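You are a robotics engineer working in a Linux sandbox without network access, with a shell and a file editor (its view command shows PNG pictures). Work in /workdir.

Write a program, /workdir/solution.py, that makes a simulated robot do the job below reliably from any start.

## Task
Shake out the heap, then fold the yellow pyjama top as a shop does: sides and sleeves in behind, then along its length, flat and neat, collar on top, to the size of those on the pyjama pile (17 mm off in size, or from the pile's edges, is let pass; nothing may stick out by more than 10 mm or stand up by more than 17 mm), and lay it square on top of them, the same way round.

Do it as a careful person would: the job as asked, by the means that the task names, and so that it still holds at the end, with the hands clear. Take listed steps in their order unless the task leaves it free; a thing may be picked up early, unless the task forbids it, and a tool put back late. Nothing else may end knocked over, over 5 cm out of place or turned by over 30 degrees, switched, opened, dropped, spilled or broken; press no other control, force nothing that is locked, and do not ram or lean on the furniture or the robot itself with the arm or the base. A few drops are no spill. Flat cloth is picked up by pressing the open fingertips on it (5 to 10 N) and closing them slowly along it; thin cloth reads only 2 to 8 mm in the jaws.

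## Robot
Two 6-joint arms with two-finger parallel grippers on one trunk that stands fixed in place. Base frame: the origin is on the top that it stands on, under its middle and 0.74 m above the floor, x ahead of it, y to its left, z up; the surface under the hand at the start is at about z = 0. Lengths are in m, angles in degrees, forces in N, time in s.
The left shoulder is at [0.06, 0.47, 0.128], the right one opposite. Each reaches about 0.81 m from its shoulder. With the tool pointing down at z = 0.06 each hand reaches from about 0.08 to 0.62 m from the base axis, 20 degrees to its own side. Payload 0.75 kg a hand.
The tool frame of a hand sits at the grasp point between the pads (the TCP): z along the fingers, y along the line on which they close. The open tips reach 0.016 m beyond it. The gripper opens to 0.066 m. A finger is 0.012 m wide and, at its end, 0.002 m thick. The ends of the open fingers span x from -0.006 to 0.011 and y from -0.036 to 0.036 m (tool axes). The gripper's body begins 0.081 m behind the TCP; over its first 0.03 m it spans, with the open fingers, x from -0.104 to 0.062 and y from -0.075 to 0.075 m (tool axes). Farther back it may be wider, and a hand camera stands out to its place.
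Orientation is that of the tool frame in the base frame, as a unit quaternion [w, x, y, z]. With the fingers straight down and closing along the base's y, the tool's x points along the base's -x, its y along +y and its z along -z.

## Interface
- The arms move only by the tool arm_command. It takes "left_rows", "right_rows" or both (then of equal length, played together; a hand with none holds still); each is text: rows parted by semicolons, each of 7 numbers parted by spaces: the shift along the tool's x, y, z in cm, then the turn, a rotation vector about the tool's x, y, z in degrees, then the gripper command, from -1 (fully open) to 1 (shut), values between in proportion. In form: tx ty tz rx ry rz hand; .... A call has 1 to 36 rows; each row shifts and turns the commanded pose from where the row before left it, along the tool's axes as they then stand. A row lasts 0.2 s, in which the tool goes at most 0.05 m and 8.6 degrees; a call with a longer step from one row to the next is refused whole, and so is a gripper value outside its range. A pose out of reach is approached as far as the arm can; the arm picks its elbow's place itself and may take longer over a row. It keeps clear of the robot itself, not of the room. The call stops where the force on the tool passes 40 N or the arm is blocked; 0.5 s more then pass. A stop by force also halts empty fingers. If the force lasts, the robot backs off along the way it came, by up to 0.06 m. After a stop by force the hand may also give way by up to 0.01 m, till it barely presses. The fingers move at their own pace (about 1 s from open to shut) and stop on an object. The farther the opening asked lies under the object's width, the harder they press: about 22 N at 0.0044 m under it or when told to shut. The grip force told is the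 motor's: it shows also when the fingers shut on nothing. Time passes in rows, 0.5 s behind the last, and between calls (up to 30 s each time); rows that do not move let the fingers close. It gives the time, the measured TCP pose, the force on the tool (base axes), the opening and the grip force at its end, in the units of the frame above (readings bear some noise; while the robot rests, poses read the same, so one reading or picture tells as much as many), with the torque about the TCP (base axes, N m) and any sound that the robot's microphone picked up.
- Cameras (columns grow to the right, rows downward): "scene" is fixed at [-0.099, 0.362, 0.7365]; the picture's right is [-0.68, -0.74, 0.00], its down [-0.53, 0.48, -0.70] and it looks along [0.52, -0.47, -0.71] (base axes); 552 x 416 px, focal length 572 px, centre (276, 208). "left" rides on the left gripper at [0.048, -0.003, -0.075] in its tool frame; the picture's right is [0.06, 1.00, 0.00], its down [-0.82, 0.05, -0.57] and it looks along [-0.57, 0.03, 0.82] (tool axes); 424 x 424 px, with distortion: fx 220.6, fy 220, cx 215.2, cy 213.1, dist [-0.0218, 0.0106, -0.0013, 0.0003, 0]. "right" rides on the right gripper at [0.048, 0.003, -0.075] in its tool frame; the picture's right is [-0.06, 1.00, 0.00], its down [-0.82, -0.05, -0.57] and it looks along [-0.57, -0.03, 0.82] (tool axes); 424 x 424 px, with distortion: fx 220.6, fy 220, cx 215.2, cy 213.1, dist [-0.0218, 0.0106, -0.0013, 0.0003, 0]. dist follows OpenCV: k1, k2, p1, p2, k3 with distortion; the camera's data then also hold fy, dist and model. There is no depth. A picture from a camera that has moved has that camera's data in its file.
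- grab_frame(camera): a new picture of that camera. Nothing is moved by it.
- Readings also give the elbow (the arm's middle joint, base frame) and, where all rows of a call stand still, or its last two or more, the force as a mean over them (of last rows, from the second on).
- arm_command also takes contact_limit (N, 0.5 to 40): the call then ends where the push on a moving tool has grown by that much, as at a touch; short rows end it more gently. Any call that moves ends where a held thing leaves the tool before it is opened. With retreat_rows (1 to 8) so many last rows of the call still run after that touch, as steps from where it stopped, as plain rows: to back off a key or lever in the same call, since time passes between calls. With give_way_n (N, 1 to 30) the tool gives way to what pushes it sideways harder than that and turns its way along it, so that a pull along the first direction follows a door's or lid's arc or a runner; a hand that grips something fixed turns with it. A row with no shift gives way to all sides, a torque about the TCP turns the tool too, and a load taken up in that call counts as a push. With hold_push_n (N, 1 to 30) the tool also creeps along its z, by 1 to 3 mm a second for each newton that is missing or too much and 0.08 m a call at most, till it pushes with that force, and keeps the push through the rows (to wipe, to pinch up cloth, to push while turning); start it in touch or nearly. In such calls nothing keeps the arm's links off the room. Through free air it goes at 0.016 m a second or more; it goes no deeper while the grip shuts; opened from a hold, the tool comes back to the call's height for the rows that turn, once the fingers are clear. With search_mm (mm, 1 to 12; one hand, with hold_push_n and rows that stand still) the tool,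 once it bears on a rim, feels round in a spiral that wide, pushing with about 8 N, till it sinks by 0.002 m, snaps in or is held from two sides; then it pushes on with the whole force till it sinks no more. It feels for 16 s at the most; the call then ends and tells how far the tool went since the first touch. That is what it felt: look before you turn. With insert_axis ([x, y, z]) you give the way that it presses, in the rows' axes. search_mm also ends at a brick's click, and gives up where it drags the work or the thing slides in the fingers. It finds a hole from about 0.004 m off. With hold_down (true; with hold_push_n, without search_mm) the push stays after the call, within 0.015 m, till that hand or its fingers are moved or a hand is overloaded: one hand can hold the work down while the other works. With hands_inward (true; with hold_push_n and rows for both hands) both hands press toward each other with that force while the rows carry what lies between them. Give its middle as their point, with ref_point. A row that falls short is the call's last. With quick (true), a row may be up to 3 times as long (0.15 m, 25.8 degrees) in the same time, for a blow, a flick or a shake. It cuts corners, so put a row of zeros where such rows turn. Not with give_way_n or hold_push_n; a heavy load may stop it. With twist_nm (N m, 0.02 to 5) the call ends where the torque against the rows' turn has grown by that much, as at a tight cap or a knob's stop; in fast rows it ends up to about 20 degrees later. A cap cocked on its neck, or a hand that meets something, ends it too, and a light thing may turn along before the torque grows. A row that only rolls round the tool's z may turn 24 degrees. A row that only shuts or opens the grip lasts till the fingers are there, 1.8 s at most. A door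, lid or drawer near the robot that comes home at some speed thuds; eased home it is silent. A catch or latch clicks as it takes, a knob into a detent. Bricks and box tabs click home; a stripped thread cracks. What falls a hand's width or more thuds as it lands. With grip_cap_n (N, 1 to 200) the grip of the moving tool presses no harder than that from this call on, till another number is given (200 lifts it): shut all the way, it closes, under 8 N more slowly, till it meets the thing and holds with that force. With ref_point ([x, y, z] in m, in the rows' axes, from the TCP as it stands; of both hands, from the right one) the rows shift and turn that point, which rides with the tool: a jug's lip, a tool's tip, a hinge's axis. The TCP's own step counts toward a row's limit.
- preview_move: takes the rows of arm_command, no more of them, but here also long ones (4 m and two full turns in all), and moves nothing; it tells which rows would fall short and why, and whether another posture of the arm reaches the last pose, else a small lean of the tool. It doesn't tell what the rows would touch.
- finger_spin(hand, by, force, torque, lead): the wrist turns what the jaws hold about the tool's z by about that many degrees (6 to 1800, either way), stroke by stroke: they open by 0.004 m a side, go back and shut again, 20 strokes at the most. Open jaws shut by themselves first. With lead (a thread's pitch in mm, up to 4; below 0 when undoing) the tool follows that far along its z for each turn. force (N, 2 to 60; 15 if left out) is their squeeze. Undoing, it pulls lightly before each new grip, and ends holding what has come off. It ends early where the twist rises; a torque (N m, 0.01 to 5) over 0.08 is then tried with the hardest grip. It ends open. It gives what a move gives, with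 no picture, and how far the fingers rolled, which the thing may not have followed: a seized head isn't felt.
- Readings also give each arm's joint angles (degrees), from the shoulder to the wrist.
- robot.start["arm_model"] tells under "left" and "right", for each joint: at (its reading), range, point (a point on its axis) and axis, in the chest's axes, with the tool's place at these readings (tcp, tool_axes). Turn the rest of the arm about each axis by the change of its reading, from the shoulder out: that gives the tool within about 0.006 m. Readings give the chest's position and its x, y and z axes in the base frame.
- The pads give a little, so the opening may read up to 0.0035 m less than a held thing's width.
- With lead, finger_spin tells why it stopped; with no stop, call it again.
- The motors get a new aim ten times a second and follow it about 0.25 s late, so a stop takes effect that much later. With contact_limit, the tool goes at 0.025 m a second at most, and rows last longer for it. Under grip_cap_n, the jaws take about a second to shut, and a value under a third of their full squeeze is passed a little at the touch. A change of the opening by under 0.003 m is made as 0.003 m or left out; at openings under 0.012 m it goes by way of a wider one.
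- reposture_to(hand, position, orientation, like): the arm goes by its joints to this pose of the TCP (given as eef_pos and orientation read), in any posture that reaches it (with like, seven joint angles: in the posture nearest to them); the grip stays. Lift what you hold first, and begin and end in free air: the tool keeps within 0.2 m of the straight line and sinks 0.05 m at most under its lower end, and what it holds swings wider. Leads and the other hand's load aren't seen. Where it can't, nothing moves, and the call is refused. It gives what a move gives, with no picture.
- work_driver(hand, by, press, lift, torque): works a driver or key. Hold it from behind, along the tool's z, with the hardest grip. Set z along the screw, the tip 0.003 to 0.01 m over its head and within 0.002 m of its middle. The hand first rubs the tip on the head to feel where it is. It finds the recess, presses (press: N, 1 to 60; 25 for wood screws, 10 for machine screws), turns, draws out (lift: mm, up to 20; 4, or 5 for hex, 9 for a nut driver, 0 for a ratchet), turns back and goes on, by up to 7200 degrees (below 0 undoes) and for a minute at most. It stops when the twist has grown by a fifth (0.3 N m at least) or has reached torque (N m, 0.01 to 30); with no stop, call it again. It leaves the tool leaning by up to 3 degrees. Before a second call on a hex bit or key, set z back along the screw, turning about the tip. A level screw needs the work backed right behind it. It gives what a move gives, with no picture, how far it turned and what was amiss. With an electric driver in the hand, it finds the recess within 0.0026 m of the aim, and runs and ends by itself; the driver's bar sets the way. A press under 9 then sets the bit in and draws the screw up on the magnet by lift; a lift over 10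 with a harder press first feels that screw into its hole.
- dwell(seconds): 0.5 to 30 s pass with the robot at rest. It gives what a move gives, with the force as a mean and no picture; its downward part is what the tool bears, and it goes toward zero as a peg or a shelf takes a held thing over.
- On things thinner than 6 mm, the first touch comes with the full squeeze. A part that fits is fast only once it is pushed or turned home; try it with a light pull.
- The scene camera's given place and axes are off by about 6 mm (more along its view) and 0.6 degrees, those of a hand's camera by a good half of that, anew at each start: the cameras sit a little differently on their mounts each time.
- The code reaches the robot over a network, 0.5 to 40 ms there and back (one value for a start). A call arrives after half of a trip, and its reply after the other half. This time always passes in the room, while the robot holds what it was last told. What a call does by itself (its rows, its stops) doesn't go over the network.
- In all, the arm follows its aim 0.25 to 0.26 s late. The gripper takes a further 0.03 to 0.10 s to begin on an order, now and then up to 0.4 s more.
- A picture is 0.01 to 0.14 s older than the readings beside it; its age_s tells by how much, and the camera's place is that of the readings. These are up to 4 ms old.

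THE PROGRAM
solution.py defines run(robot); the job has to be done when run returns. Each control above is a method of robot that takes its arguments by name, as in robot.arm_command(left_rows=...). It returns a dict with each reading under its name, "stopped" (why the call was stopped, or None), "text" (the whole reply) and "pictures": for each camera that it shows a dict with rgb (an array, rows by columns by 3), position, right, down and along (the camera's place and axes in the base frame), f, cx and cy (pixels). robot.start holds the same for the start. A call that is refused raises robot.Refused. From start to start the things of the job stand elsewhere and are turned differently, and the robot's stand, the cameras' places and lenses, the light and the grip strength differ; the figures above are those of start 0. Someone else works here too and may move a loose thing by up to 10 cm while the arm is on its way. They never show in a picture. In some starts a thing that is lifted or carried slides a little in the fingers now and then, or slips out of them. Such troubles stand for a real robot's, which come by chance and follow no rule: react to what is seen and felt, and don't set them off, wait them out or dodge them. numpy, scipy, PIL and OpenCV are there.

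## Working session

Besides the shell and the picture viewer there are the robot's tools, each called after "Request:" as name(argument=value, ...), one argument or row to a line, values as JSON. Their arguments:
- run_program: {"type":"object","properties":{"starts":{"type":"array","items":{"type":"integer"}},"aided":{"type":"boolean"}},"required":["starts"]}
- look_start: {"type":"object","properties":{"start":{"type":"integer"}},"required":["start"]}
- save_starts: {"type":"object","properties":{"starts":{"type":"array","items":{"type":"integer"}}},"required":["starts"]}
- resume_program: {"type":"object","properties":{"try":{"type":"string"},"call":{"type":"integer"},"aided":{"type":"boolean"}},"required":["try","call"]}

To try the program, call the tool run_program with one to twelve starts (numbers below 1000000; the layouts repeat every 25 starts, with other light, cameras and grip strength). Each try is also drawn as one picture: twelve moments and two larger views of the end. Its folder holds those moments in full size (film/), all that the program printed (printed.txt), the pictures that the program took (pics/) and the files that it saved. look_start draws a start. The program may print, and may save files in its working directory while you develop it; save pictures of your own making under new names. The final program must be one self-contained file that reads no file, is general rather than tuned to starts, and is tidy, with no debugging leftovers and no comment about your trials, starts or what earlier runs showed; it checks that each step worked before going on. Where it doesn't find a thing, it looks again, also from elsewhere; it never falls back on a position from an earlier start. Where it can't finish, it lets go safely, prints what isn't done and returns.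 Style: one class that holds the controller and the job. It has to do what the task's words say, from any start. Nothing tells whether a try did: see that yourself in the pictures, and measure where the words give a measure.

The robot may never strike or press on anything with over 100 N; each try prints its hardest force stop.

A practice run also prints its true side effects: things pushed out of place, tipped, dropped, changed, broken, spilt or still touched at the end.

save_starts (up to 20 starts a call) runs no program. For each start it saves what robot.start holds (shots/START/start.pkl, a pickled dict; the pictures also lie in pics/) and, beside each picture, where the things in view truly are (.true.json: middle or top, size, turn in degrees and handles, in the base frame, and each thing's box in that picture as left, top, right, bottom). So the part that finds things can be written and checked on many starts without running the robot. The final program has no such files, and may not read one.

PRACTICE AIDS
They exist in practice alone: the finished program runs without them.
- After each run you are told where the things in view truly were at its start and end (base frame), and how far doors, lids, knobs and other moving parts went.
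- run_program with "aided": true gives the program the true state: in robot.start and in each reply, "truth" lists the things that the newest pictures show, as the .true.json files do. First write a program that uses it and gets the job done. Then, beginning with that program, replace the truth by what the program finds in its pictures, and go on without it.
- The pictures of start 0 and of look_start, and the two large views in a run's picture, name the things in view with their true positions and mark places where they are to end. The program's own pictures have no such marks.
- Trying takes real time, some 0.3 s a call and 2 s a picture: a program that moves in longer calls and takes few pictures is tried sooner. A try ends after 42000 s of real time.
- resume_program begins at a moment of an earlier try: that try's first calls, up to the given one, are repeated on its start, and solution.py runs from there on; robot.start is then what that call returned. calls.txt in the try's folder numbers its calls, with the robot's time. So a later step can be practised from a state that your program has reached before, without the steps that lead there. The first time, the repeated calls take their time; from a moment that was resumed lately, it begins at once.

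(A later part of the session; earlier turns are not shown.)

```bash
cd /workdir/dev; sed -n 1,520p job.py
```

```text
class Job:
    """Drives the two arms and their cameras through the job."""

    def __init__(self, robot):
        self.robot, self.reply = robot, robot.start
        self.errors = {camera: np.zeros(12) for camera in HANDS + ("scene",)}
        self.sent = {hand: self.reading(hand) for hand in HANDS}
        self.opening = {hand: FULL_OPENING for hand in HANDS}
        self.pressed = set()  # Hands whose aim has shifted by pressing or by being held back.
        self.cloth = None  # The top as last seen, until it is touched.
        self.free_end = 0.0  # The heading toward the end of the top that the hands did not hold last.
        self.home = self.pile = None  # Where the pile belongs, and where it is.
        self.excess = 0.0  # How much wider than meant this top tends to come out.
        self.undone = "shaking out the heap"

    # ---- Arms. Plans are made in true poses; the arms are told, and read, poses that carry their joints' errors.

    def reading(self, hand):
        return vec(*self.reply[hand + "_eef_pos"]), Rotation.from_quat(np.roll(self.reply[hand + "_orientation"], -1)).as_matrix()

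    def with_errors(self, hand, pose, sign):
        return forward_kinematics(hand, inverse_kinematics(hand, *pose) + sign * np.degrees(self.errors[hand][:6]))[:2]

    def aim(self, hand):
        """The true pose that the hand was last sent to."""
        return self.with_errors(hand, self.sent[hand], 1)

    def tips(self, hand):
        """Where the fingertips truly are."""
        p, R = self.with_errors(hand, self.reading(hand), 1)
        return p + TIP * R[:, 2]

    def here(self, hand):
        """The fingertips' place and the axes that the hand was last sent to."""
        p, R = self.aim(hand)
        return p + TIP * R[:, 2], R

    def gap(self, hand):
        return self.reply[hand + "_finger_gap"]

    def send(self, paths, **options):
        """Plays a list of true poses with openings per hand; returns why it was stopped, if it was."""
        reach = 3 if options.get("quick") else 1
        rows, ends = {hand: [] for hand in paths}, {hand: [] for hand in paths}
        last = {hand: self.sent[hand] for hand in paths}
        for steps in zip(*paths.values()):
            goals = {hand: self.with_errors(hand, step[:2], -1) for hand, step in zip(paths, steps)}
            parts = max(rows_between(last[hand], goals[hand], 0.0495 * reach, 8.5 * reach) for hand in paths)
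            for hand, step in zip(paths, steps):
                for p, R in [between(last[hand], goals[hand], k / parts) for k in range(1, parts + 1)]:
                    q, S = last[hand]
                    numbers = (*(100 * (p - q) @ S), *np.degrees(rotvec(S.T @ R)), 1 - 2 * step[2] / FULL_OPENING)
                    rows[hand].append(" ".join(f"{number:.4f}" for number in numbers))
                    ends[hand].append(((p, R), step[2]))
                    last[hand] = p, R
        for first in range(0, max(map(len, rows.values())), 36):
            self.reply = self.robot.arm_command(**{hand + "_rows": "; ".join(rows[hand][first:first + 36]) for hand in paths}, **options)
            for hand in paths:
                self.sent[hand], self.opening[hand] = ends[hand][first:first + 36][-1]
                if astray(self.reading(hand)[0], self.sent[hand][0]):
                    self.sent[hand] = self.reading(hand)
                    self.pressed.add(hand)
            if self.reply["stopped"]:
                self.sent.update({hand: self.reading(hand) for hand in paths})
                return self.reply["stopped"]
        return None

    def route(self, legs, start=None):
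        """Poses, row by row, along straight legs; raises where an arm cannot follow or the hands come too near.

        A leg maps hands to (fingertip position, axes, opening), and may hold a "pace" (m a row) and a least number of "rows".
        """
        hands = [hand for hand in HANDS if any(hand in leg for leg in legs)]
        now = {hand: (start or {}).get(hand) or (*self.aim(hand), self.opening[hand]) for hand in HANDS}
        paths = {hand: [] for hand in hands}
        for leg in legs:
            goals = dict(now)
            rolls = {hand: inverse_kinematics(hand, *now[hand][:2])[5] for hand in hands}
            for lean in range(0, 45, 4):
                for hand in set(hands) & set(leg):
                    tips, R, opening = leg[hand]
                    goals[hand] = (*reaching(hand, tips, turn(along(-90 * SIDE[hand] - 90), lean) @ R, rolls[hand]), opening)
                if clearance(goals["left"][:2], goals["right"][:2]) > 0.03:
                    break
            count = max(leg.get("rows", 1), *(rows_between(now[hand], goals[hand], leg.get("pace", 0.047), 8.2 * max(1, leg.get("pace", 0) / 0.05))
                                              for hand in hands))
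            for hand in hands:
                for k in range(1, count + 1):
                    p, R = between(now[hand], goals[hand], k / count)
                    R = leant_into_reach(hand, p, R, 0.2, rolls[hand])
                    rolls[hand] = inverse_kinematics(hand, p, R)[5]
                    paths[hand].append((p, R, goals[hand][2]))
            now = goals
        if not self.apart(paths):
            raise RuntimeError("the hands would meet")
        return paths

    def apart(self, paths):
        """Whether the hands keep clear of each other, or else come no nearer than they are."""
        count, least = max(map(len, paths.values())), np.clip(clearance(*map(self.aim, HANDS)) - 0.003, 0.0, 0.015)
        left, right = (paths.get(hand) or [self.aim(hand)] * count for hand in HANDS)
        return all(np.linalg.norm(a[0] - b[0]) > 0.45 or clearance(a[:2], b[:2]) > least for a, b in zip(left, right))

    def move(self, *legs, **options):
        return self.send(self.route(legs), **options)

    def swing(self, goals, parted=False):
        """Takes empty hands through free air, by their joints, to (TCP, axes, opening)."""
        ends = {hand: (inverse_kinematics(hand, *self.aim(hand)), inverse_kinematics(hand, *goal[:2])) for hand, goal in goals.items()}

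        def poses(hand, count):
            return [forward_kinematics(hand, off_the_wall(hand, q))[:2] for q in np.linspace(*ends[hand], count + 1)]

        count = max(1, *(math.ceil(1.05 * sum(rows_between(a, b, 0.00495, 0.85) for a, b in zip(way, way[1:])) / 10)
                         for way in (poses(hand, 4) for hand in goals)))
        paths = {hand: [(*pose, goals[hand][2]) for pose in poses(hand, count)[1:]] for hand in goals}
        if len(paths) == 2 and not self.apart(paths):
            first = next((hand for hand in HANDS if self.apart({hand: paths[hand]})), None)
            if first:
                self.swing({first: goals[first]})
                return self.swing({OTHER[first]: goals[OTHER[first]]})
            if parted:
                raise RuntimeError("the hands would meet")
            away = 0.07 * unit(self.here("left")[0] - self.here("right")[0])
            self.move({hand: (self.here(hand)[0] + SIDE[hand] * away + 0.05 * UP, self.here(hand)[1], self.opening[hand]) for hand in HANDS})
            return self.swing(goals, parted=True)
        if self.send(paths):
            raise RuntimeError("a hand was held up on its way")
        for hand in goals:
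            if hand in self.pressed or np.linalg.norm(self.reading(hand)[0] - self.sent[hand][0]) > 0.02:
                self.settle(hand)

    # ---- Cameras.

    def take(self, camera):
        picture = dict(self.robot.grab_frame(camera=camera)["pictures"][camera], camera=camera)
        picture["position"], picture["axes"] = vec(*picture["position"]), camera_axes(picture)
        if camera in HANDS:
            picture["joints"] = vec(*self.reply[camera + "_joint angles"])[[0, 1, 3, 4, 5, 6]] * JOINT_SIGN[camera]
        return picture

    def placed(self, picture):
        picture["place"], picture["view"] = corrected_camera(picture, self.errors[picture["camera"]])
        picture["layers"] = colour_layers(picture)
        return picture

    def view_from(self, views):
        """Pictures from poses (TCP, axes) of one hand or both, at rest, since a picture is older than its readings."""
        self.swing({hand: (*pose, FULL_OPENING) for hand, pose in views.items()})
        self.reply = self.robot.dwell(seconds=0.5)
        return [self.take(hand) for hand in views]

    def park(self, *hands):
        self.swing({hand: (*view_pose(hand, vec(0.33, 0.33 * SIDE[hand], 0.34), vec(0.33, 0.0, 0.0)), FULL_OPENING) for hand in hands})

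    def settle(self, hand):
        """Restates the hand's aim outright, as pressing shifts it by an amount that is not told."""
        p, R = self.sent[hand]
        orientation = np.roll(Rotation.from_matrix(R).as_quat(), 1).tolist()
        with contextlib.suppress(self.robot.Refused):
            self.reply = self.robot.reposture_to(hand=hand, position=p.tolist(), orientation=orientation,
                                                 like=list(self.reply[hand + "_joint angles"]))
            self.pressed.discard(hand)

    def take_bearings(self):
        """Looks at the table from many sides, and finds the errors of the joints from what the pictures have in common."""
        pictures = []
        for rounds in range(3):
            for hand in HANDS:
                self.park(*HANDS)
                for pose in bearing_views(hand, rounds):
                    pictures += self.view_from({hand: pose})
                pictures.append(self.take("scene"))
            self.errors, support = calibrate(pictures)
            if min(support[hand] for hand in HANDS) > 500:
                return [self.placed(picture) for picture in pictures if picture["camera"] in HANDS]
        raise RuntimeError("the cameras show too little to take their bearings from")

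    def survey(self, centre, radius=0.25):
        """Pictures of the table round a centre, by both hands."""
        pictures, height = [], min(0.38, 0.05 + 1.3 * radius)
        for ahead, across in ((-1, -0.3), (0, 0.3), (1, 0.0)):
            pictures += self.view_from({
                hand: view_pose(hand, vec(centre[0] - 0.03 + 0.4 * ahead * radius, centre[1] + (0.09 + 0.32 * radius) * SIDE[hand], height),
                                vec(centre[0] + 0.55 * ahead * radius, centre[1] - across * radius * SIDE[hand], 0.0))
                for hand in HANDS})
        return [self.placed(picture) for picture in pictures]

    def look_down(self, centre, level):
        """Pictures by the right hand from all round a place that is too far for the left."""
        pictures = []
        for ahead, across in ((-0.1, 0.0), (0.0, 0.09), (-0.02, -0.1), (0.05, 0.0)):
            target = vec(centre[0], centre[1], level)
            pictures += self.view_from({"right": view_pose("right", target + (ahead, across, 0.25), target)})
        return [self.placed(picture) for picture in pictures]

    def look(self, centre, radius, height):
        """The top as it lies now, outlined at a height; where it is not all in view, looks from elsewhere too."""
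        pictures = self.survey(centre, radius)
        self.cloth = cloth_in(pictures, height)
        for elsewhere in ((0.35, 0.05), (0.35, -0.2), (0.35, 0.25)):
            if not self.cloth["whole"]:
                pictures += self.survey(elsewhere)
                self.cloth = cloth_in(pictures, height)
        if area(self.cloth["patch"]) < LEAST_AREA:
            raise RuntimeError("the yellow top is not to be seen")
        return self.cloth

    # ---- Taking hold of cloth, carrying it and letting it go.

    def pinch(self, grasps, style=EDGE_PINCH, goals=None, level=0.0, doubt=0.0):
        """Presses the open fingertips on the cloth and closes them along it, and again close by after a miss.

        A grasp is (point of the edge, direction into the cloth), on a surface at `level` or up to `doubt` higher.
        Returns how far from the edge each hand holds.
        """
        grasps = {hand: (edge + (level + doubt) * UP, inward) for hand, (edge, inward) in grasps.items()}
        axes, poses = pinch_axes(grasps, style.depth * style.sweep, style.tilt, goals), {}
        for hand, (edge, inward) in grasps.items():
            closing = axes[hand][:, 1] * np.sign(axes[hand][:, 1] @ inward)
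            inward, sweep = unit(closing * (1, 1, 0)), style.opening / 2 * closing * (1, 1, -1)
            poses[hand] = edge + style.depth * inward - sweep + 0.005 * UP, inward, style.sweep * sweep
        self.swing({hand: (*reaching(hand, poses[hand][0] + 0.12 * UP, R), style.opening) for hand, R in axes.items()})
        cloth, self.cloth = self.cloth, None
        if cloth and not doubt and bared(cloth, [self.placed(self.take(hand)) for hand in grasps]) > 0.002:
            raise RuntimeError("the top has been moved")
        self.move({hand: (poses[hand][0] + 0.025 * UP, R, style.opening) for hand, R in axes.items()})
        if any(astray(self.tips(hand), poses[hand][0] + 0.025 * UP) for hand in axes):
            raise RuntimeError("a hand does not get to the cloth")
        depths = {}
        for hand, R in axes.items():
            centre, inward, sweep = poses[hand]
            for deeper, aside, least in style.tries:
                tips = centre + deeper * inward + aside * np.cross(UP, inward)
                self.move({hand: (tips + 0.016 * UP, R, style.opening)}, {"rows": 2, hand: (tips, R, style.opening)})
                self.press_and_close(hand, sweep, doubt)
                if least <= self.gap(hand) < 0.02:
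                    depths[hand] = style.depth + deeper
                    break
                place, opening = self.here(hand)[0], self.gap(hand) + 0.02
                self.move({hand: (place, R, opening)}, {hand: (place + 0.02 * UP, R, opening)})
            else:
                raise RuntimeError("the fingers get no hold on the cloth")
        return depths

    def press_and_close(self, hand, shift, doubt):
        (p, R), opening = self.aim(hand), self.opening[hand]
        count = max(6, round(opening / 0.0075))
        path = [(p, R, opening)] * (5 + round(doubt / 0.004))
        path += [(p + min(k, count) / count * shift, R, opening * max(0, 1 - (k - 1) / count)) for k in range(1, count + 3)]
        self.pressed.add(hand)
        if self.send({hand: path}, hold_push_n=PRESS, insert_axis=(-R[2]).round(4).tolist()):
            self.send({hand: [(*self.aim(hand), 0.0)]})
        else:
            p, R = self.sent[hand]
            self.sent[hand] = vec(p[0], p[1], self.reading(hand)[0][2] - 0.005), R

    def holds(self, hand):
        return self.opening[hand] < 0.01 and self.gap(hand) > 0.0006

    def carry(self, *legs, **options):
        paths = self.route(legs)
        if self.send(paths, **options) or not all(map(self.holds, paths)):
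            raise RuntimeError("the cloth has slipped or caught")

    def shifted(self, shift, hands=HANDS):
        """A leg that moves shut hands alike."""
< truncated lines 268-279 >
...     holding = [hand for hand in HANDS if self.holds(hand)]
        for hand in HANDS:
            if hand not in holding and (self.opening[hand] < 0.01 or self.here(hand)[0][2] < 0.1):
                with contextlib.suppress(RuntimeError):
                    self.let_go({hand: 0.03 * SIDE[hand] * along(90)})
                    self.park(hand)
        if holding:
            middle = np.mean([self.here(hand)[0] for hand in holding], 0)
            if middle[2] > 0.2:
                middle[:2], shift = (0.5 if middle[0] < 0.35 else 0.2, 0.07), -middle
            else:
                shift = -middle
            middle[2] = min(middle[2], 0.025 + self.level_at(middle))
            with contextlib.suppress(RuntimeError):
                self.move(self.shifted(middle + shift, holding))
            self.send({hand: [(*self.aim(hand), 0.035)] for hand in holding})
            with contextlib.suppress(RuntimeError):
                self.let_go({hand: 0.0 for hand in holding})
            self.put_down()

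    def persist(self, look, act):
        """Looks, and acts on what is seen; after a miss or a slip lets go and does both again."""
        for last in (False, False, True):
            seen = look()
            try:
                act(seen)
                return seen
            except RuntimeError as trouble:
                if last:
                    raise
                print(f"While {self.undone}, {trouble}.")
                self.put_down()

    def pair(self, centre, span, axes, facing=0.0, **more):
        """A leg that takes the shut hands to either side of a point, turned together to face a heading."""
        return {**more, **{hand: (vec(*centre) + SIDE[hand] * span / 2 * along(facing + 90), turn(UP, facing) @ axes[hand], 0.0)
                           for hand in HANDS}}

    def take_end(self, end, left_side, half, goal, facing_there=0.0):
        """Pinches a square end with both hands, the left one on the given side of it, so that they can take it to a goal.

        Returns the hands' axes as for facing straight ahead, the heading they face, and how deep they hold.
        """
        facing = wrapped(end["heading"] + 90 - 90 * left_side)
        depths = self.pinch({hand: (spot(end, 0.0, left_side * SIDE[hand] * half), along(end["heading"])) for hand in HANDS},
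                            goals={hand: (vec(*goal[:2], 0) + SIDE[hand] * half * along(facing_there + 90), facing_there - facing)
                                   for hand in HANDS})
        return {hand: turn(UP, -facing) @ self.here(hand)[1] for hand in HANDS}, facing, depths

    def hang(self, centre, span, axes, facing):
        """Lifts the cloth until it hangs free, and turns it to face straight ahead."""
        turning = ((1, 0.0, 0.14), (0.7, 0.03, 0.26), (0.35, 0.05, 0.36)) if abs(facing) > 45 else ()
        self.carry(self.shifted(0.05 * UP), *(self.pair((0.34, y, z), span, axes, share * facing) for share, y, z in turning),
                   self.pair(centre, span, axes))

    def shake(self, centre, span, axes):
        self.carry(*(self.pair(centre + ahead * along(0), span, axes, pace=0.15) for ahead in (0.06, -0.06, 0.06, -0.06, 0.0)), quick=True)

    # ---- The pile. Only the right arm reaches it where it belongs, so it is slid to the middle for the laying on, and back.

    def level_at(self, point, margin=0.02):
        """The height of what lies under a point or within a margin of it: the pile or the table."""
        over = self.pile and np.all(np.abs(seen_from(self.pile, point)) < vec(self.pile["length"], self.pile["width"]) / 2 + margin)
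        return PILE_TOP if over else 0.0

    def find_pile(self, expected):
        """Looks at the pile from close by; where it is not as expected, searches within the right arm's reach."""
        places = [vec(x, y, 0) for y in (-0.38, -0.12) for x in (0.25, 0.45)]
        for place in ([expected["middle"]] if expected else []) + places:
            for _ in range(2):
                pile = pile_in(self.look_down(place, PILE_TOP))
                if pile is None:
                    break
                if pile["fit"] > 0.75 and np.linalg.norm(pile["middle"] - place) < 0.06:
                    return pile
                place = pile["middle"]
        raise RuntimeError("the pile is not to be seen")

    def find_stack(self, expected):
        """The pile's pose, going by the yellow top that lies on it."""
        for place in (expected["middle"], (expected["middle"] + self.home["middle"]) / 2, vec(0.35, -0.2, 0)):
            patch = cloth_in(self.look_down(place, PILE_TOP), PILE_TOP + 0.014)["patch"]
            end = area(patch) > 0.03 and square_end(patch, expected["width"], 0.15, expected["heading"])
            if end:
                return dict(expected, middle=spot(end, end["length"] / 2, 0), heading=end["heading"])
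        raise RuntimeError("the top is not to be seen on the pile")

    def slide(self, goal):
        """Slides the pile along an arc toward a goal pose, with two open fingertips against its side."""
        way, planned = possible_way(self.pile, goal)
        for hand, poses in planned:
            self.park(*HANDS)
            (start, first), back = poses[0], unit(poses[-2][0] - poses[-1][0])
            self.swing({hand: (*reaching(hand, start + 0.14 * UP, first), FULL_OPENING)})
            stopped = (self.move({hand: (start + 0.02 * UP, first, FULL_OPENING)}, {"rows": 2, hand: (start, first, FULL_OPENING)})
                       or self.move(*({"pace": 0.014, hand: (p, R, FULL_OPENING)} for p, R in poses[1:])))
            place, R = self.here(hand)
            self.move({hand: (place + 0.025 * back + 0.01 * UP, R, FULL_OPENING)}, {hand: (place + 0.03 * back + 0.14 * UP, R, FULL_OPENING)})
            if stopped:
                break
        self.pile = slid(self.pile, way)

    def bring_pile(self, goal, find):
        """Slides the pile to a goal pose, again where it is seen to have fallen short."""
        for _ in range(3):
            if near(self.pile, goal):
                return
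            self.slide(goal)
            self.pile = find(self.pile)
        if not near(self.pile, goal):
            raise RuntimeError("the pile does not slide as it should")

    # ---- Shaking out and laying flat.

    def see_heap(self, earlier):
        cloth = cloth_in(earlier, 0.02)
        patch = self.look(centre_of(cloth["patch"]) if cloth["whole"] else (0.33, 0.0), 0.25, 0.02)["patch"]
        pictures = self.survey(centre_of(patch), 0.15)
        sharp, rough = footprint(earlier + pictures, patch), footprint(pictures, patch)
        self.cloth = dict(self.cloth, patch=sharp if area(sharp) > 0.7 * area(rough) else rough, height=0.006)
        return self.cloth["patch"]

    def spread_heap(self, patch):
        """Takes the heap by the cuffs that poke out at its far ends, shakes it out and lays it down."""
        ends = dict(zip(HANDS, sorted(far_ends(patch), key=lambda end: -end[1])))
        inward = {hand: tip_of(patch, end) for hand, end in ends.items()}
        self.pinch({hand: (ends[hand] + 0.018 * inward[hand], np.cross(UP, inward[hand])) for hand in HANDS}, CUFF_PINCH)
        axes = {hand: turn_to(inward[hand], 90) @ self.here(hand)[1] for hand in HANDS}
        self.carry(self.shifted(0.06 * UP))
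        y, span = 0.04, 0.43
        try:
            self.carry(self.pair((0.33, y, 0.25), 0.30, axes), self.pair((0.38, y, 0.45), span, axes))
            self.shake(vec(0.38, y, 0.45), span, axes)
            self.carry(*(self.pair((x, y, z), span, axes) for x, z in ((0.58, 0.38), (0.55, 0.31), (0.21, 0.02))))
            self.let_go({hand: 0.03 * SIDE[hand] * along(90) for hand in HANDS})
        except RuntimeError:
            self.put_down()

    def see_tangle(self):
        """The top however it lies, on the table or on the pile."""
        centre = centre_of(self.look((0.36, 0.0), 0.25, 0.008)["patch"])
        if self.level_at(centre, 0.04):
            self.park("left")
            close = cloth_in(self.look_down((centre + self.pile["middle"]) / 2, PILE_TOP), PILE_TOP + 0.012)
            if area(close["patch"]) > LEAST_AREA:
                self.cloth = close
        return self.cloth["patch"]

    def fetch(self, patch):
        """Takes the top, wherever it lies, by one end with one hand, shakes it and trails it over the open table."""
        end = extreme(patch, self.free_end + 25.0)
        inward, hand = tip_of(patch, end, 0.06), "left" if np.linalg.norm(end - SHOULDER["left"]) < 0.74 else "right"
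        lowest, highest = (self.level_at(end + 0.03 * inward, margin) for margin in (-0.01, 0.04))
        self.free_end += 100.0
        self.park(*HANDS)
        self.pinch({hand: (end, inward)}, TOP_LAYER_PINCH, level=lowest, doubt=highest - lowest + 0.02)
        self.free_end, (place, R), top = 0.0, self.here(hand), vec(0.44, 0.12 + 0.1 * SIDE[hand], 0.48)
        self.carry(self.shifted(0.06 * UP, [hand]), {hand: ((place + top) / 2 + 0.08 * UP, R, 0.0)}, {hand: (top, R, 0.0)})
        self.carry(*({"pace": 0.15, hand: (top + ahead * along(0), R, 0.0)} for ahead in (0.06, -0.06, 0.06, -0.06, 0.0)), quick=True)
        self.carry(*({"pace": 0.04, hand: (p, R, 0.0)} for p in (top + (0.1, 0, -0.08), vec(0.2, 0.12, 0.02))))
        self.let_go({hand: -0.025 * along(0)})
        self.check_clear(self.see_tangle())

    def check_clear(self, patch):
        if any(self.level_at(point, 0.01) for point in outline(patch)[::10]):
            raise RuntimeError("the top lies against the pile")

    def shake_open(self, patch, heading):
        """Takes the top by its two corners toward a heading; stretches and shakes it, and lays it so that its other end falls open."""
        self.check_clear(patch)
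        ends = min((dict(zip(HANDS, order)) for order in itertools.permutations(corners_toward(patch, heading))),
                   key=lambda ends: max(np.linalg.norm(ends[hand] - SHOULDER[hand]) for hand in HANDS))
        apart = ends["left"] - ends["right"]
        facing, span = wrapped(heading_of(apart) - 90), np.clip(np.linalg.norm(apart) - 0.03, 0.12, 0.42)
        self.pinch({hand: (end, tip_of(patch, end)) for hand, end in ends.items()}, LOOSE_PINCH,
                   {hand: (vec(0.3, 0.1 + SIDE[hand] * span / 2, 0), -facing) for hand in HANDS}, doubt=0.02)
        axes = {hand: upright(turn(UP, -facing) @ self.here(hand)[1]) for hand in HANDS}
        centre = vec(0.4, 0.08, 0.46)
        self.hang(centre, span, axes, facing)
        self.shake(centre, span, axes)
        if span < BODY_WIDTH - 0.03:
            self.move(self.pair(centre, BODY_WIDTH - 0.02, axes), contact_limit=9)
            span = np.linalg.norm(self.tips("left") - self.tips("right")) - 0.01
            self.shake(centre, span, axes)
        self.carry(*(self.pair((x, 0.09, z), span, axes, pace=0.04) for x, z in ((0.56, 0.42), (0.55, 0.36), (0.2, 0.02))))
        self.let_go({hand: -0.025 * along(0) for hand in HANDS})
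        self.free_end = 0.0

    def lay_by_hem(self, top, left_side, hem_far):
        """Hangs the top from its hem, shakes it and lays it along the table, clear of the pile."""
        half, y = top["width"] / 2 - 0.016, np.clip(self.home["outline"][:, 1].max() + 0.296, 0.045, 0.062 if hem_far else 0.1)
        span, (first, last, way) = 2 * half + 0.012, (0.097, 0.535, 1) if hem_far else (0.62, 0.18, -1)
        axes, facing, _ = self.take_end(top, left_side, half, (min(first, last), y))
        if abs(facing) > 45:
            axes = {hand: upright(axes[hand]) for hand in HANDS}
        centre = vec(0.3 if hem_far else 0.45, y, 0.47)
        self.hang(centre, span, axes, facing)
        self.shake(centre, span, axes)
        self.carry(self.pair((first, y, 0.45), span, axes, rows=7), self.pair((first, y, 0.45), span, axes, rows=3),
                   self.pair((first + way * 0.03, y, 0.4), span, axes, rows=2),
                   self.pair((last - way * 0.03, y, 0.035), span, axes, pace=0.04), self.pair((last, y, 0.008), span, axes, rows=2))
        self.let_go({hand: 0.025 * way * along(0) for hand in HANDS})
        self.free_end = 180.0 if hem_far else 0.0

    def lay_across(self, top, left_side):
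        """Puts the hem down a quarter turn round, where each hand can take the corner that the other had."""
        half = top["width"] / 2 - 0.016
        axes, facing, _ = self.take_end(top, left_side, half, (0.34, 0.1), -90.0)
        axes, span = {hand: upright(axes[hand]) for hand in HANDS}, 2 * half + 0.012
        turning = ((0.08, 0.43, -30), (0.13, 0.44, -60), (0.2, 0.42, -90), (0.17, 0.33, -90), (0.2, 0.19, -90), (0.02, 0.03, -90))
        self.carry(self.shifted(0.05 * UP), self.pair((0.36, 0.05, 0.36), span, axes, facing),
                   *(self.pair((0.34, y, z), span, axes, heading) for y, z, heading in turning),
                   self.pair((0.34, -0.01, 0.01), span, axes, -90, rows=2))
        self.let_go({hand: 0.025 * along(-90) for hand in HANDS})
        self.free_end = 90.0

    def smooth_sleeve(self, top, side):
        """Holds the body down with one hand and strokes a sleeve outward with the other, which turns back a curled cuff."""
        hand = hand_for(top, side)
        holder, level = OTHER[hand], 0.01 * UP
        start, goal, hold = spot(top, 0.345, 0.115 * side), spot(top, 0.305, 0.27 * side), spot(top, 0.345, -0.085 * side)
        spots, openings = {hand: start, holder: hold}, {hand: 0.03, holder: 0.05}
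        axes = pinch_axes({hand: (start, np.cross(UP, goal - start)), holder: (hold, along(top["heading"]))})

        def leg(places, **more):
            return {**more, **{each: (place, axes[each], openings[each]) for each, place in places.items()}}

        self.swing({each: (*reaching(each, spots[each] + 0.13 * UP, axes[each]), openings[each]) for each in HANDS})
        self.move(leg({each: spots[each] + 0.03 * UP for each in HANDS}), leg({holder: hold + 0.005 * UP, hand: start + level}, rows=2))
        self.pressed.update(HANDS)
        self.send({holder: [(*self.aim(holder), openings[holder])] * 4}, hold_push_n=12, hold_down=True,
                  insert_axis=(-axes[holder][2]).round(4).tolist())
        self.move(leg({hand: 0.35 * start + 0.65 * goal + level}, pace=0.02), leg({hand: goal + 0.02 * UP}, pace=0.01))
        self.move(leg({each: self.here(each)[0] + 0.13 * UP for each in HANDS}))

    def see_top(self, laid):
        """The top by its hem, or None if no hem shows. `laid` tells how it was last put down: "along", "across" or otherwise."""
        cloth, depths = self.look((0.36, 0.05), 0.25, 0.002), {"along": 0.22, "across": 0.07}
        top = square_end(cloth["patch"], BODY_WIDTH, depths.get(laid, 0.14), self.free_end if laid in depths else None)
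        if not top or top["fit"] < 0.8 or abs(top["width"] - BODY_WIDTH) > 0.035 or laid == "along" and top["length"] < FLAT_LENGTH - 0.03:
            return None
        if top["fit"] < 0.9:
```

```bash
cd /workdir/dev; sed -n 266,282p job.py; echo ......; sed -n 520,790p job.py; cat tail.py v16.py
```

```text
    def shifted(self, shift, hands=HANDS):
        """A leg that moves shut hands alike."""
        return {"rows": 2, **{hand: (self.here(hand)[0] + shift, self.here(hand)[1], 0.0) for hand in hands}}

    def let_go(self, aways, opening=0.035, rise=0.04):
        """Opens the fingers and draws them away and up."""
        now = {hand: self.here(hand) for hand in aways}
        self.move({hand: (p, R, opening) for hand, (p, R) in now.items()},
                  {"rows": 2, "pace": 0.02, **{hand: (p + aways[hand] + rise * UP, R, opening) for hand, (p, R) in now.items()}},
                  {hand: (p + aways[hand] + 0.12 * UP, R, opening) for hand, (p, R) in now.items()})

    def put_down(self):
        """Lowers whatever the hands still hold, trailing it if it hangs, and takes them up, open."""
        holding = [hand for hand in HANDS if self.holds(hand)]
        for hand in HANDS:
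            if hand not in holding and (self.opening[hand] < 0.01 or self.here(hand)[0][2] < 0.1):
                with contextlib.suppress(RuntimeError):
......
        if top["fit"] < 0.9:
            middle, width = cross_section(top["local"], 0.03)
            top = dict(top, middle=spot(top, 0.0, middle), width=np.clip(width, top["width"] - 0.06, top["width"]))
        return dict(top, face_up=area(cloth["white"]) > MOON_AREA / (2.5 if top["length"] > FLAT_LENGTH - 0.03 else 1),
                    curled=[side for side in (1, -1) if (side * top["local"][:, 1]).max() < SLEEVE_REACH])

    def lay_anew(self, top, laid, repeats, misses):
        """Takes the top up and lays it down in the most telling way that the hands can set about; returns how it was laid.

        A way that has been repeated often, or has lately missed, yields to the next.
        """
        patch = self.cloth["patch"]
        free_end = top["heading"] if top else -90.0 if laid == "shaken" and repeats % 3 == 0 else self.free_end
        ways = [("shaken", self.shake_open, patch, heading) for heading in (free_end, free_end - 90.0)] + [("fetched", self.fetch, patch)]
        if top and (laid != "along" or repeats < (4 if top["curled"] else 8)):
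            left_side = 1 if laid == "across" or top["face_up"] else -1
            facing = wrapped(top["heading"] + 90 - 90 * left_side)
            if -115 < wrapped(facing + 180) < 60:
                ways.insert(0, ("across", self.lay_across, top, -left_side))
            if abs(facing) < 115:
                ways.insert(0, ("along", self.lay_by_hem, top, left_side, abs(top["heading"]) < 135))
        for way in ways[min(max(0, misses - 1), len(ways) - 1):]:
            try:
                way[1](*way[2:])
                return way[0]
            except RuntimeError:
                if self.cloth is None or way is ways[-1]:
                    raise

    def lay_flat(self):
        """Lays the top by its hem, one way and the other, until it lies flat, front down, with its collar toward the robot.

        Rucks show in its length, which is judged strictly at first.
        """
        laid, repeats, misses, least = None, 0, 0, FLAT_LENGTH + 0.009
        for _ in range(ROUNDS):
            try:
                top = self.see_top(laid)
                if top and laid == "along" and top["curled"]:
                    for side in top["curled"]:
                        self.smooth_sleeve(top, side)
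                    top = self.see_top(laid)
                if top and laid == "along" and ready_to_fold(top):
                    if top["length"] > least:
                        return top
                    least -= 0.005
                before, laid = laid, self.lay_anew(top, laid, repeats, misses)
                repeats, misses = 1 + repeats * (laid == before), 0
            except RuntimeError as trouble:
                print(f"While {self.undone}, {trouble}.")
                laid, misses = None, misses + 1
                self.put_down()
        raise RuntimeError("the top does not come to lie flat")

    # ---- Folding.

    def fold_point(self, top, side, start, goal, rise, level):
        """Pinches the edge at (length, aside) on one side, and lays that point of the edge at the goal."""
        hand, inward = hand_for(top, side), -side * along(top["heading"] + 90)
        self.park(*HANDS)
        depth = self.pinch({hand: (spot(top, start[0], side * start[1]), inward)})[hand]
        place, R = self.here(hand)
        self.carry(*({"pace": 0.035, hand: (p, R, 0.0)} for p in arch(place, spot(top, goal[0], side * (goal[1] + depth), level), rise)))
        self.let_go({hand: 0.02 * inward}, 0.028)

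    def see_sides(self, top):
        return seen_from(top, outline(self.look(spot(top, 0.21, 0), 0.22, 0.004)["patch"]))

    def fold_sides(self, top):
        """Folds the sides in over the back, first at the hem and then by the sleeves.

        What wrinkles take from the body's width comes out again later, so the folds are laid closer by that much.
        """
        width, slack = self.home["width"] - self.excess, np.clip(BODY_WIDTH - top["width"], -0.003, 0.015)
        for side in (1, -1):
            goal = 0.025, width - HEM_ALLOWANCE - (top["width"] + slack) / 2
            self.persist(lambda: self.see_sides(top),
                         lambda local: self.fold_point(top, side, (0.025, breadth(local, side, 0.025)), goal, 0.068, 0.012))
        for side, level in ((1, 0.016), (-1, 0.022)):
            self.persist(lambda: self.see_sides(top),
                         lambda local: self.fold_point(top, side, *sleeve_fold(local, side, width - SIDE_ALLOWANCE - slack), 0.11, level))

    def see_strip(self, top):
        """The top with its sides folded in, and from close by the middle and the width of its hem."""
        strip = square_end(self.look(spot(top, 0.21, 0), 0.2, 0.009)["patch"], self.home["width"], 0.3, top["heading"])
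        if not strip or strip["length"] < FLAT_LENGTH - 0.01 or not straight(strip, self.home["width"] - HEM_ALLOWANCE, 0.08):
            raise RuntimeError("the sides have not come to lie straight")
        close = footprint(self.survey(spot(strip, 0.05, 0), 0.12), self.cloth["patch"], 0.009)
        return dict(strip, hem=cross_section(seen_from(strip, outline(close)), 0.03))

    def fold_length(self, strip):
        """Lays the hem over toward the shoulders, midway between the sides there."""
        lower_half = strip["length"] - self.home["length"] - EXTRA_LENGTH
        (middle, width), there = strip["hem"], cross_section(strip["local"], 2 * lower_half - 0.03)[0]
        half = width / 2 - HEM_INSET
        depths = self.take_end(dict(strip, middle=spot(strip, 0.0, middle)), -1, half, spot(strip, 0.38, 0))[2]
        held = {hand: seen_from(strip, self.tips(hand))[1] - middle - 0.003 * SIDE[hand] for hand in HANDS}
        arches = {hand: arch(self.here(hand)[0], spot(strip, 2 * lower_half - depths[hand] - 0.002, there + held[hand] - 0.002, 0.022), 0.135)
                  for hand in HANDS}
        self.carry(*({"pace": 0.04, **{hand: (p, self.here(hand)[1], 0.0) for hand, p in zip(arches, places)}} for places in zip(*arches.values())))
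        self.let_go({hand: 0.01 * along(strip["heading"]) for hand in HANDS}, 0.03)

    def see_pack(self, strip):
        """The folded top by its fold, and how far from that its hem lies."""
        patch = self.look(spot(strip, 0.32, 0), 0.11, 0.014)["patch"]
        pack = square_end(patch, self.home["width"], 0.17, strip["heading"])
        if not pack or abs(pack["length"] - self.home["length"] - EXTRA_LENGTH + 0.008) > 0.02 or not straight(pack, self.home["width"], 0.06):
            raise RuntimeError("the top has not come to the pile's size")
        meant = FULL_LENGTH - self.home["length"] - EXTRA_LENGTH - 0.006
        hem = np.clip(strip["length"] - pack["length"] - FOLD_ALLOWANCE, meant - 0.004, meant + 0.004)
        return dict(pack, hem=hem, hem_width=strip["hem"][1], outline=outline(patch))

    # ---- Laying it on the pile.

    def lay_on_pile(self, pack):
        """Lifts the folded top by all the layers of its open end, which turns its front up, and lays it on the pile from the fold on."""
        pile, length = self.pile, pack["hem"] - 0.028
        middle, width = cross_section(pack["local"], length + 0.01)
        inner = {hand: min(pack["hem_width"] / 2 - 0.024, width / 2 - CORNER_INSET[hand]) - SIDE[hand] * middle for hand in HANDS}
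        skew = {hand: skew_to_clear(pack["local"], -SIDE[hand], length, inner[hand]) for hand in HANDS}
        inward = {hand: along(pack["heading"] + 180 - SIDE[hand] * skew[hand]) for hand in HANDS}
        grasps = {hand: (spot(pack, length, -SIDE[hand] * inner[hand]) - CORNER_PINCH.depth * inward[hand], inward[hand]) for hand in HANDS}
        self.pinch(grasps, CORNER_PINCH, {hand: (spot(pile, 0.05, 0.075 * SIDE[hand]), pile["heading"] - heading_of(grasps[hand][1]))
                                          for hand in HANDS})
        held = {hand: seen_from(pack, self.tips(hand)) - (0, middle - 0.002) for hand in HANDS}
        axes = {hand: turn(UP, -heading_of(grasps[hand][1])) @ upright(self.here(hand)[1]) for hand in HANDS}
        hang = np.mean([held[hand][0] for hand in HANDS])

        def leg(frame, ahead, high, twist=0.0, **more):
            return {"pace": 0.03, **more, **{hand: (spot(frame, ahead + held[hand][0] - hang, TAUT * SIDE[hand] - held[hand][1], high),
                                                    turn(UP, frame["heading"] + SIDE[hand] * twist * skew[hand]) @ axes[hand], 0.0)
                                             for hand in HANDS}}

        lift = {"middle": spot(pack, hang, middle), "heading": pack["heading"] + 180}
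        self.carry(self.shifted(0.04 * UP + 0.005 * along(lift["heading"])), leg(lift, 0.25 * hang, 0.65 * hang + 0.02, -0.5),
                   leg(lift, 0.7 * hang, hang + PILE_TOP + 0.04))
        fold = pack["length"] - SHORTENING - 1.5 * pile["length"]
        landing, last = fold - LANDING, fold + hang
        over = leg(pile, landing - 0.005, PILE_TOP + hang + 0.03)
        self.carry(over, dict(over, rows=3))
        self.carry(leg(pile, landing + 0.005, PILE_TOP + hang - 0.005),
                   *(leg(pile, landing + share * (last - landing), PILE_TOP + LAY_LEVEL + high * hang, share * UNTWIST)
                     for share, high in ((0.55, 0.58), (0.92, 0.12), (1, 0))),
                   leg(pile, last, PILE_TOP + LAY_LEVEL, UNTWIST, rows=2))
        self.let_go({hand: BRUSH * along(pile["heading"] + SIDE[hand] * UNTWIST * skew[hand]) for hand in HANDS}, 0.032, 0.008)

    def look_over_edges(self, pile):
        """Pictures from right above each edge of the pile, which show truly what overhangs it at whatever height."""
        self.park("left")
        corners = vec(-1, 1, 1, 1, 1, -1, -1, -1).reshape(4, 2) * (pile["length"] / 2, pile["width"] / 2)
        cells, pictures = seen_from(pile, plan_points(0.0)) / np.abs(corners[0]), []
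        for a, b in zip(corners, np.roll(corners, 1, axis=0)):
            edge = np.linspace(spot(pile, *a, PILE_TOP + 0.015), spot(pile, *b, PILE_TOP + 0.015), 9)
            points = np.vstack([edge + 0.02 * along(heading) for heading in (0, 90, 180, 270)])
            picture, = self.view_from({"right": overhead_pose("right", edge.mean(0) + 0.25 * UP, points)})
            picture["trust"] = 1 + 30 * (cells @ np.sign((a + b).round(6)) >= np.abs(cells).max(2)).astype(np.uint8)
            pictures.append(self.placed(picture))
        return pictures

    def see_stack(self):
        """The outline of the top on the pile, as seen from the pile's middle; notes where the pile shows that it has shifted."""
        pictures = self.look_over_edges(self.pile)
        bare = largest_patch(plan(pictures, PILE_TOP - 0.002)[0][..., 1] > 0.5)
        if bare.any():
            shift = np.maximum(0.0, overhangs(self.pile, seen_from(self.pile, outline(bare))) - 0.003) @ (1, -1)
            self.pile = dict(self.pile, middle=spot(self.pile, *shift))
        self.cloth = cloth_in(pictures, PILE_TOP + 0.016)
        if area(self.cloth["white"]) < MOON_AREA / 2:
            raise RuntimeError("the top's front does not show")
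        return seen_from(self.pile, outline(self.cloth["patch"]))

    def draw_out(self, local):
        """Draws the upper half by the shoulders toward the pile's end, which rolls the fold in by less, until both ends lie alike."""
        pile, ahead = self.pile, along(self.pile["heading"])
        tips, (collar, fold) = collar_tips(local), overhangs(pile, local)[0]
        short = fold - collar + 0.002
        if -0.014 < short < 0.009:
            if fold + collar > LEAST:
                return
            short = 0.009
        way = (DRAW_SLACK * (short > 0) + short / DRAW_GAIN) * ahead
        self.park("right")
        self.pinch({hand: (spot(pile, *tips[hand]), -ahead) for hand in HANDS}, TOP_LAYER_PINCH, level=PILE_TOP + 0.006)
        arches = {hand: arch(self.tips(hand), vec(*(self.tips(hand) + way)[:2], PILE_TOP + 0.016), DRAW_RISE) for hand in HANDS}
        self.carry(*({hand: (p, self.here(hand)[1], 0.0) for hand, p in zip(arches, places)} for places in zip(*arches.values())))
        self.let_go({hand: 0.022 * ahead for hand in HANDS}, 0.03, 0.012)

    def pat(self, length, *asides):
        """Pats the top flat with the open fingertips of both hands."""
        spots = {hand: spot(self.pile, length, aside, PILE_TOP) for hand, aside in zip(HANDS, asides)}
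        axes = pinch_axes({hand: (place, along(self.pile["heading"])) for hand, place in spots.items()})
        self.swing({hand: (*reaching(hand, place + 0.1 * UP, axes[hand]), 0.055) for hand, place in spots.items()})
        self.move(*({"rows": 3, **{hand: (place + high * UP, axes[hand], 0.055) for hand, place in spots.items()}}
                    for high in (0.045, 0.013, 0.013, 0.1)))

    def true_up(self):
        """Draws and pats the top on the pile until it lies square with it and is of its size."""
        for _ in range(3):
            self.persist(self.see_stack, self.draw_out)
            self.park("right")
            for places in PATS:
                self.pat(*places)
            local = self.see_stack()
            fault, (longer, wider) = fault_of(self.pile, local), overhangs(self.pile, local).sum(1)
            print(f"Against the pile, the top's length is {1000 * longer:+.0f} mm and its width {1000 * wider:+.0f} mm.")
            if not fault:
                return
            if wider > MOST + 0.004:
                break
        self.excess += np.clip((wider - (LEAST + MOST) / 2) / 2, -0.005, 0.01)
        raise RuntimeError(fault)

    # ---- The job.

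    def fold_and_stack(self):
        self.undone = "laying the top flat"
        top = self.lay_flat()
        self.undone = "folding the top"
        self.fold_sides(top)
        strip = self.persist(lambda: self.see_strip(top), self.fold_length)
        pack = self.see_pack(strip)
        self.undone = "laying the top on the pile"
        expected, self.pile = self.pile, self.find_pile(self.pile)
        if not near(self.pile, expected):
            self.home = self.pile
        self.bring_pile(slid(self.pile, way_into_reach(self.pile, pack)), self.find_pile)
        self.persist(lambda: self.see_pack(strip), self.lay_on_pile)
        self.true_up()

    def start_over(self):
        """Brings the top back to the open table and the pile to its place: the pile first, if the top lies on it."""
        self.undone = "shaking the top out anew"
        self.put_down()
        if all(self.level_at(point, 0.06) for point in outline(self.see_tangle())[::10]):
            with contextlib.suppress(RuntimeError):
                self.bring_pile(self.home, self.find_stack)
            self.free_end = self.pile["heading"]
        self.persist(self.see_tangle, self.fetch)
        self.pile = self.find_pile(self.pile)
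        self.bring_pile(self.home, self.find_pile)

    def work(self):
        pictures = self.take_bearings()
        self.home = self.pile = self.find_pile(pile_in(pictures))
        for attempt in range(ATTEMPTS):
            try:
                if attempt:
                    self.start_over()
                else:
                    self.persist(lambda: self.see_heap(pictures), self.spread_heap)
                self.fold_and_stack()
                break
            except RuntimeError as trouble:
                if attempt == ATTEMPTS - 1 or self.reply["time_s"] > PATIENCE:
                    raise
                print(f"While {self.undone}, {trouble}: starting over.")
        self.undone = "sliding the pile back to its place"
        self.bring_pile(self.home, self.find_stack)
        self.park(*HANDS)

    def give_up(self):
        """Lets go of the top, puts the pile back and takes the hands clear, each as far as it can be done."""
        for step in (self.put_down, lambda: self.pile and self.bring_pile(self.home, lambda expected: expected), lambda: self.park(*HANDS)):
            with contextlib.suppress(RuntimeError, self.robot.Refused):
                step()


def run(robot):
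    job = Job(robot)
    try:
        job.work()
        print("The top lies folded on the pile.")
    except (RuntimeError, robot.Refused) as trouble:
        job.give_up()
        print(f"Not done: {job.undone}, and what follows it, since {trouble}.")


def variant(s, attempt):
    return dict(FORCED=0, CAP=6000, ATTEMPTS=1, MORE=((0.02, 0.02, -0.07), (0.02, 0.07, -0.02), (-0.05, 0.045, -0.045), (0.04, 0.075, -0.075))) if s and "fk_" not in os.getcwd() else dict(FORCED=0, CAP=1e9, MORE=())
```

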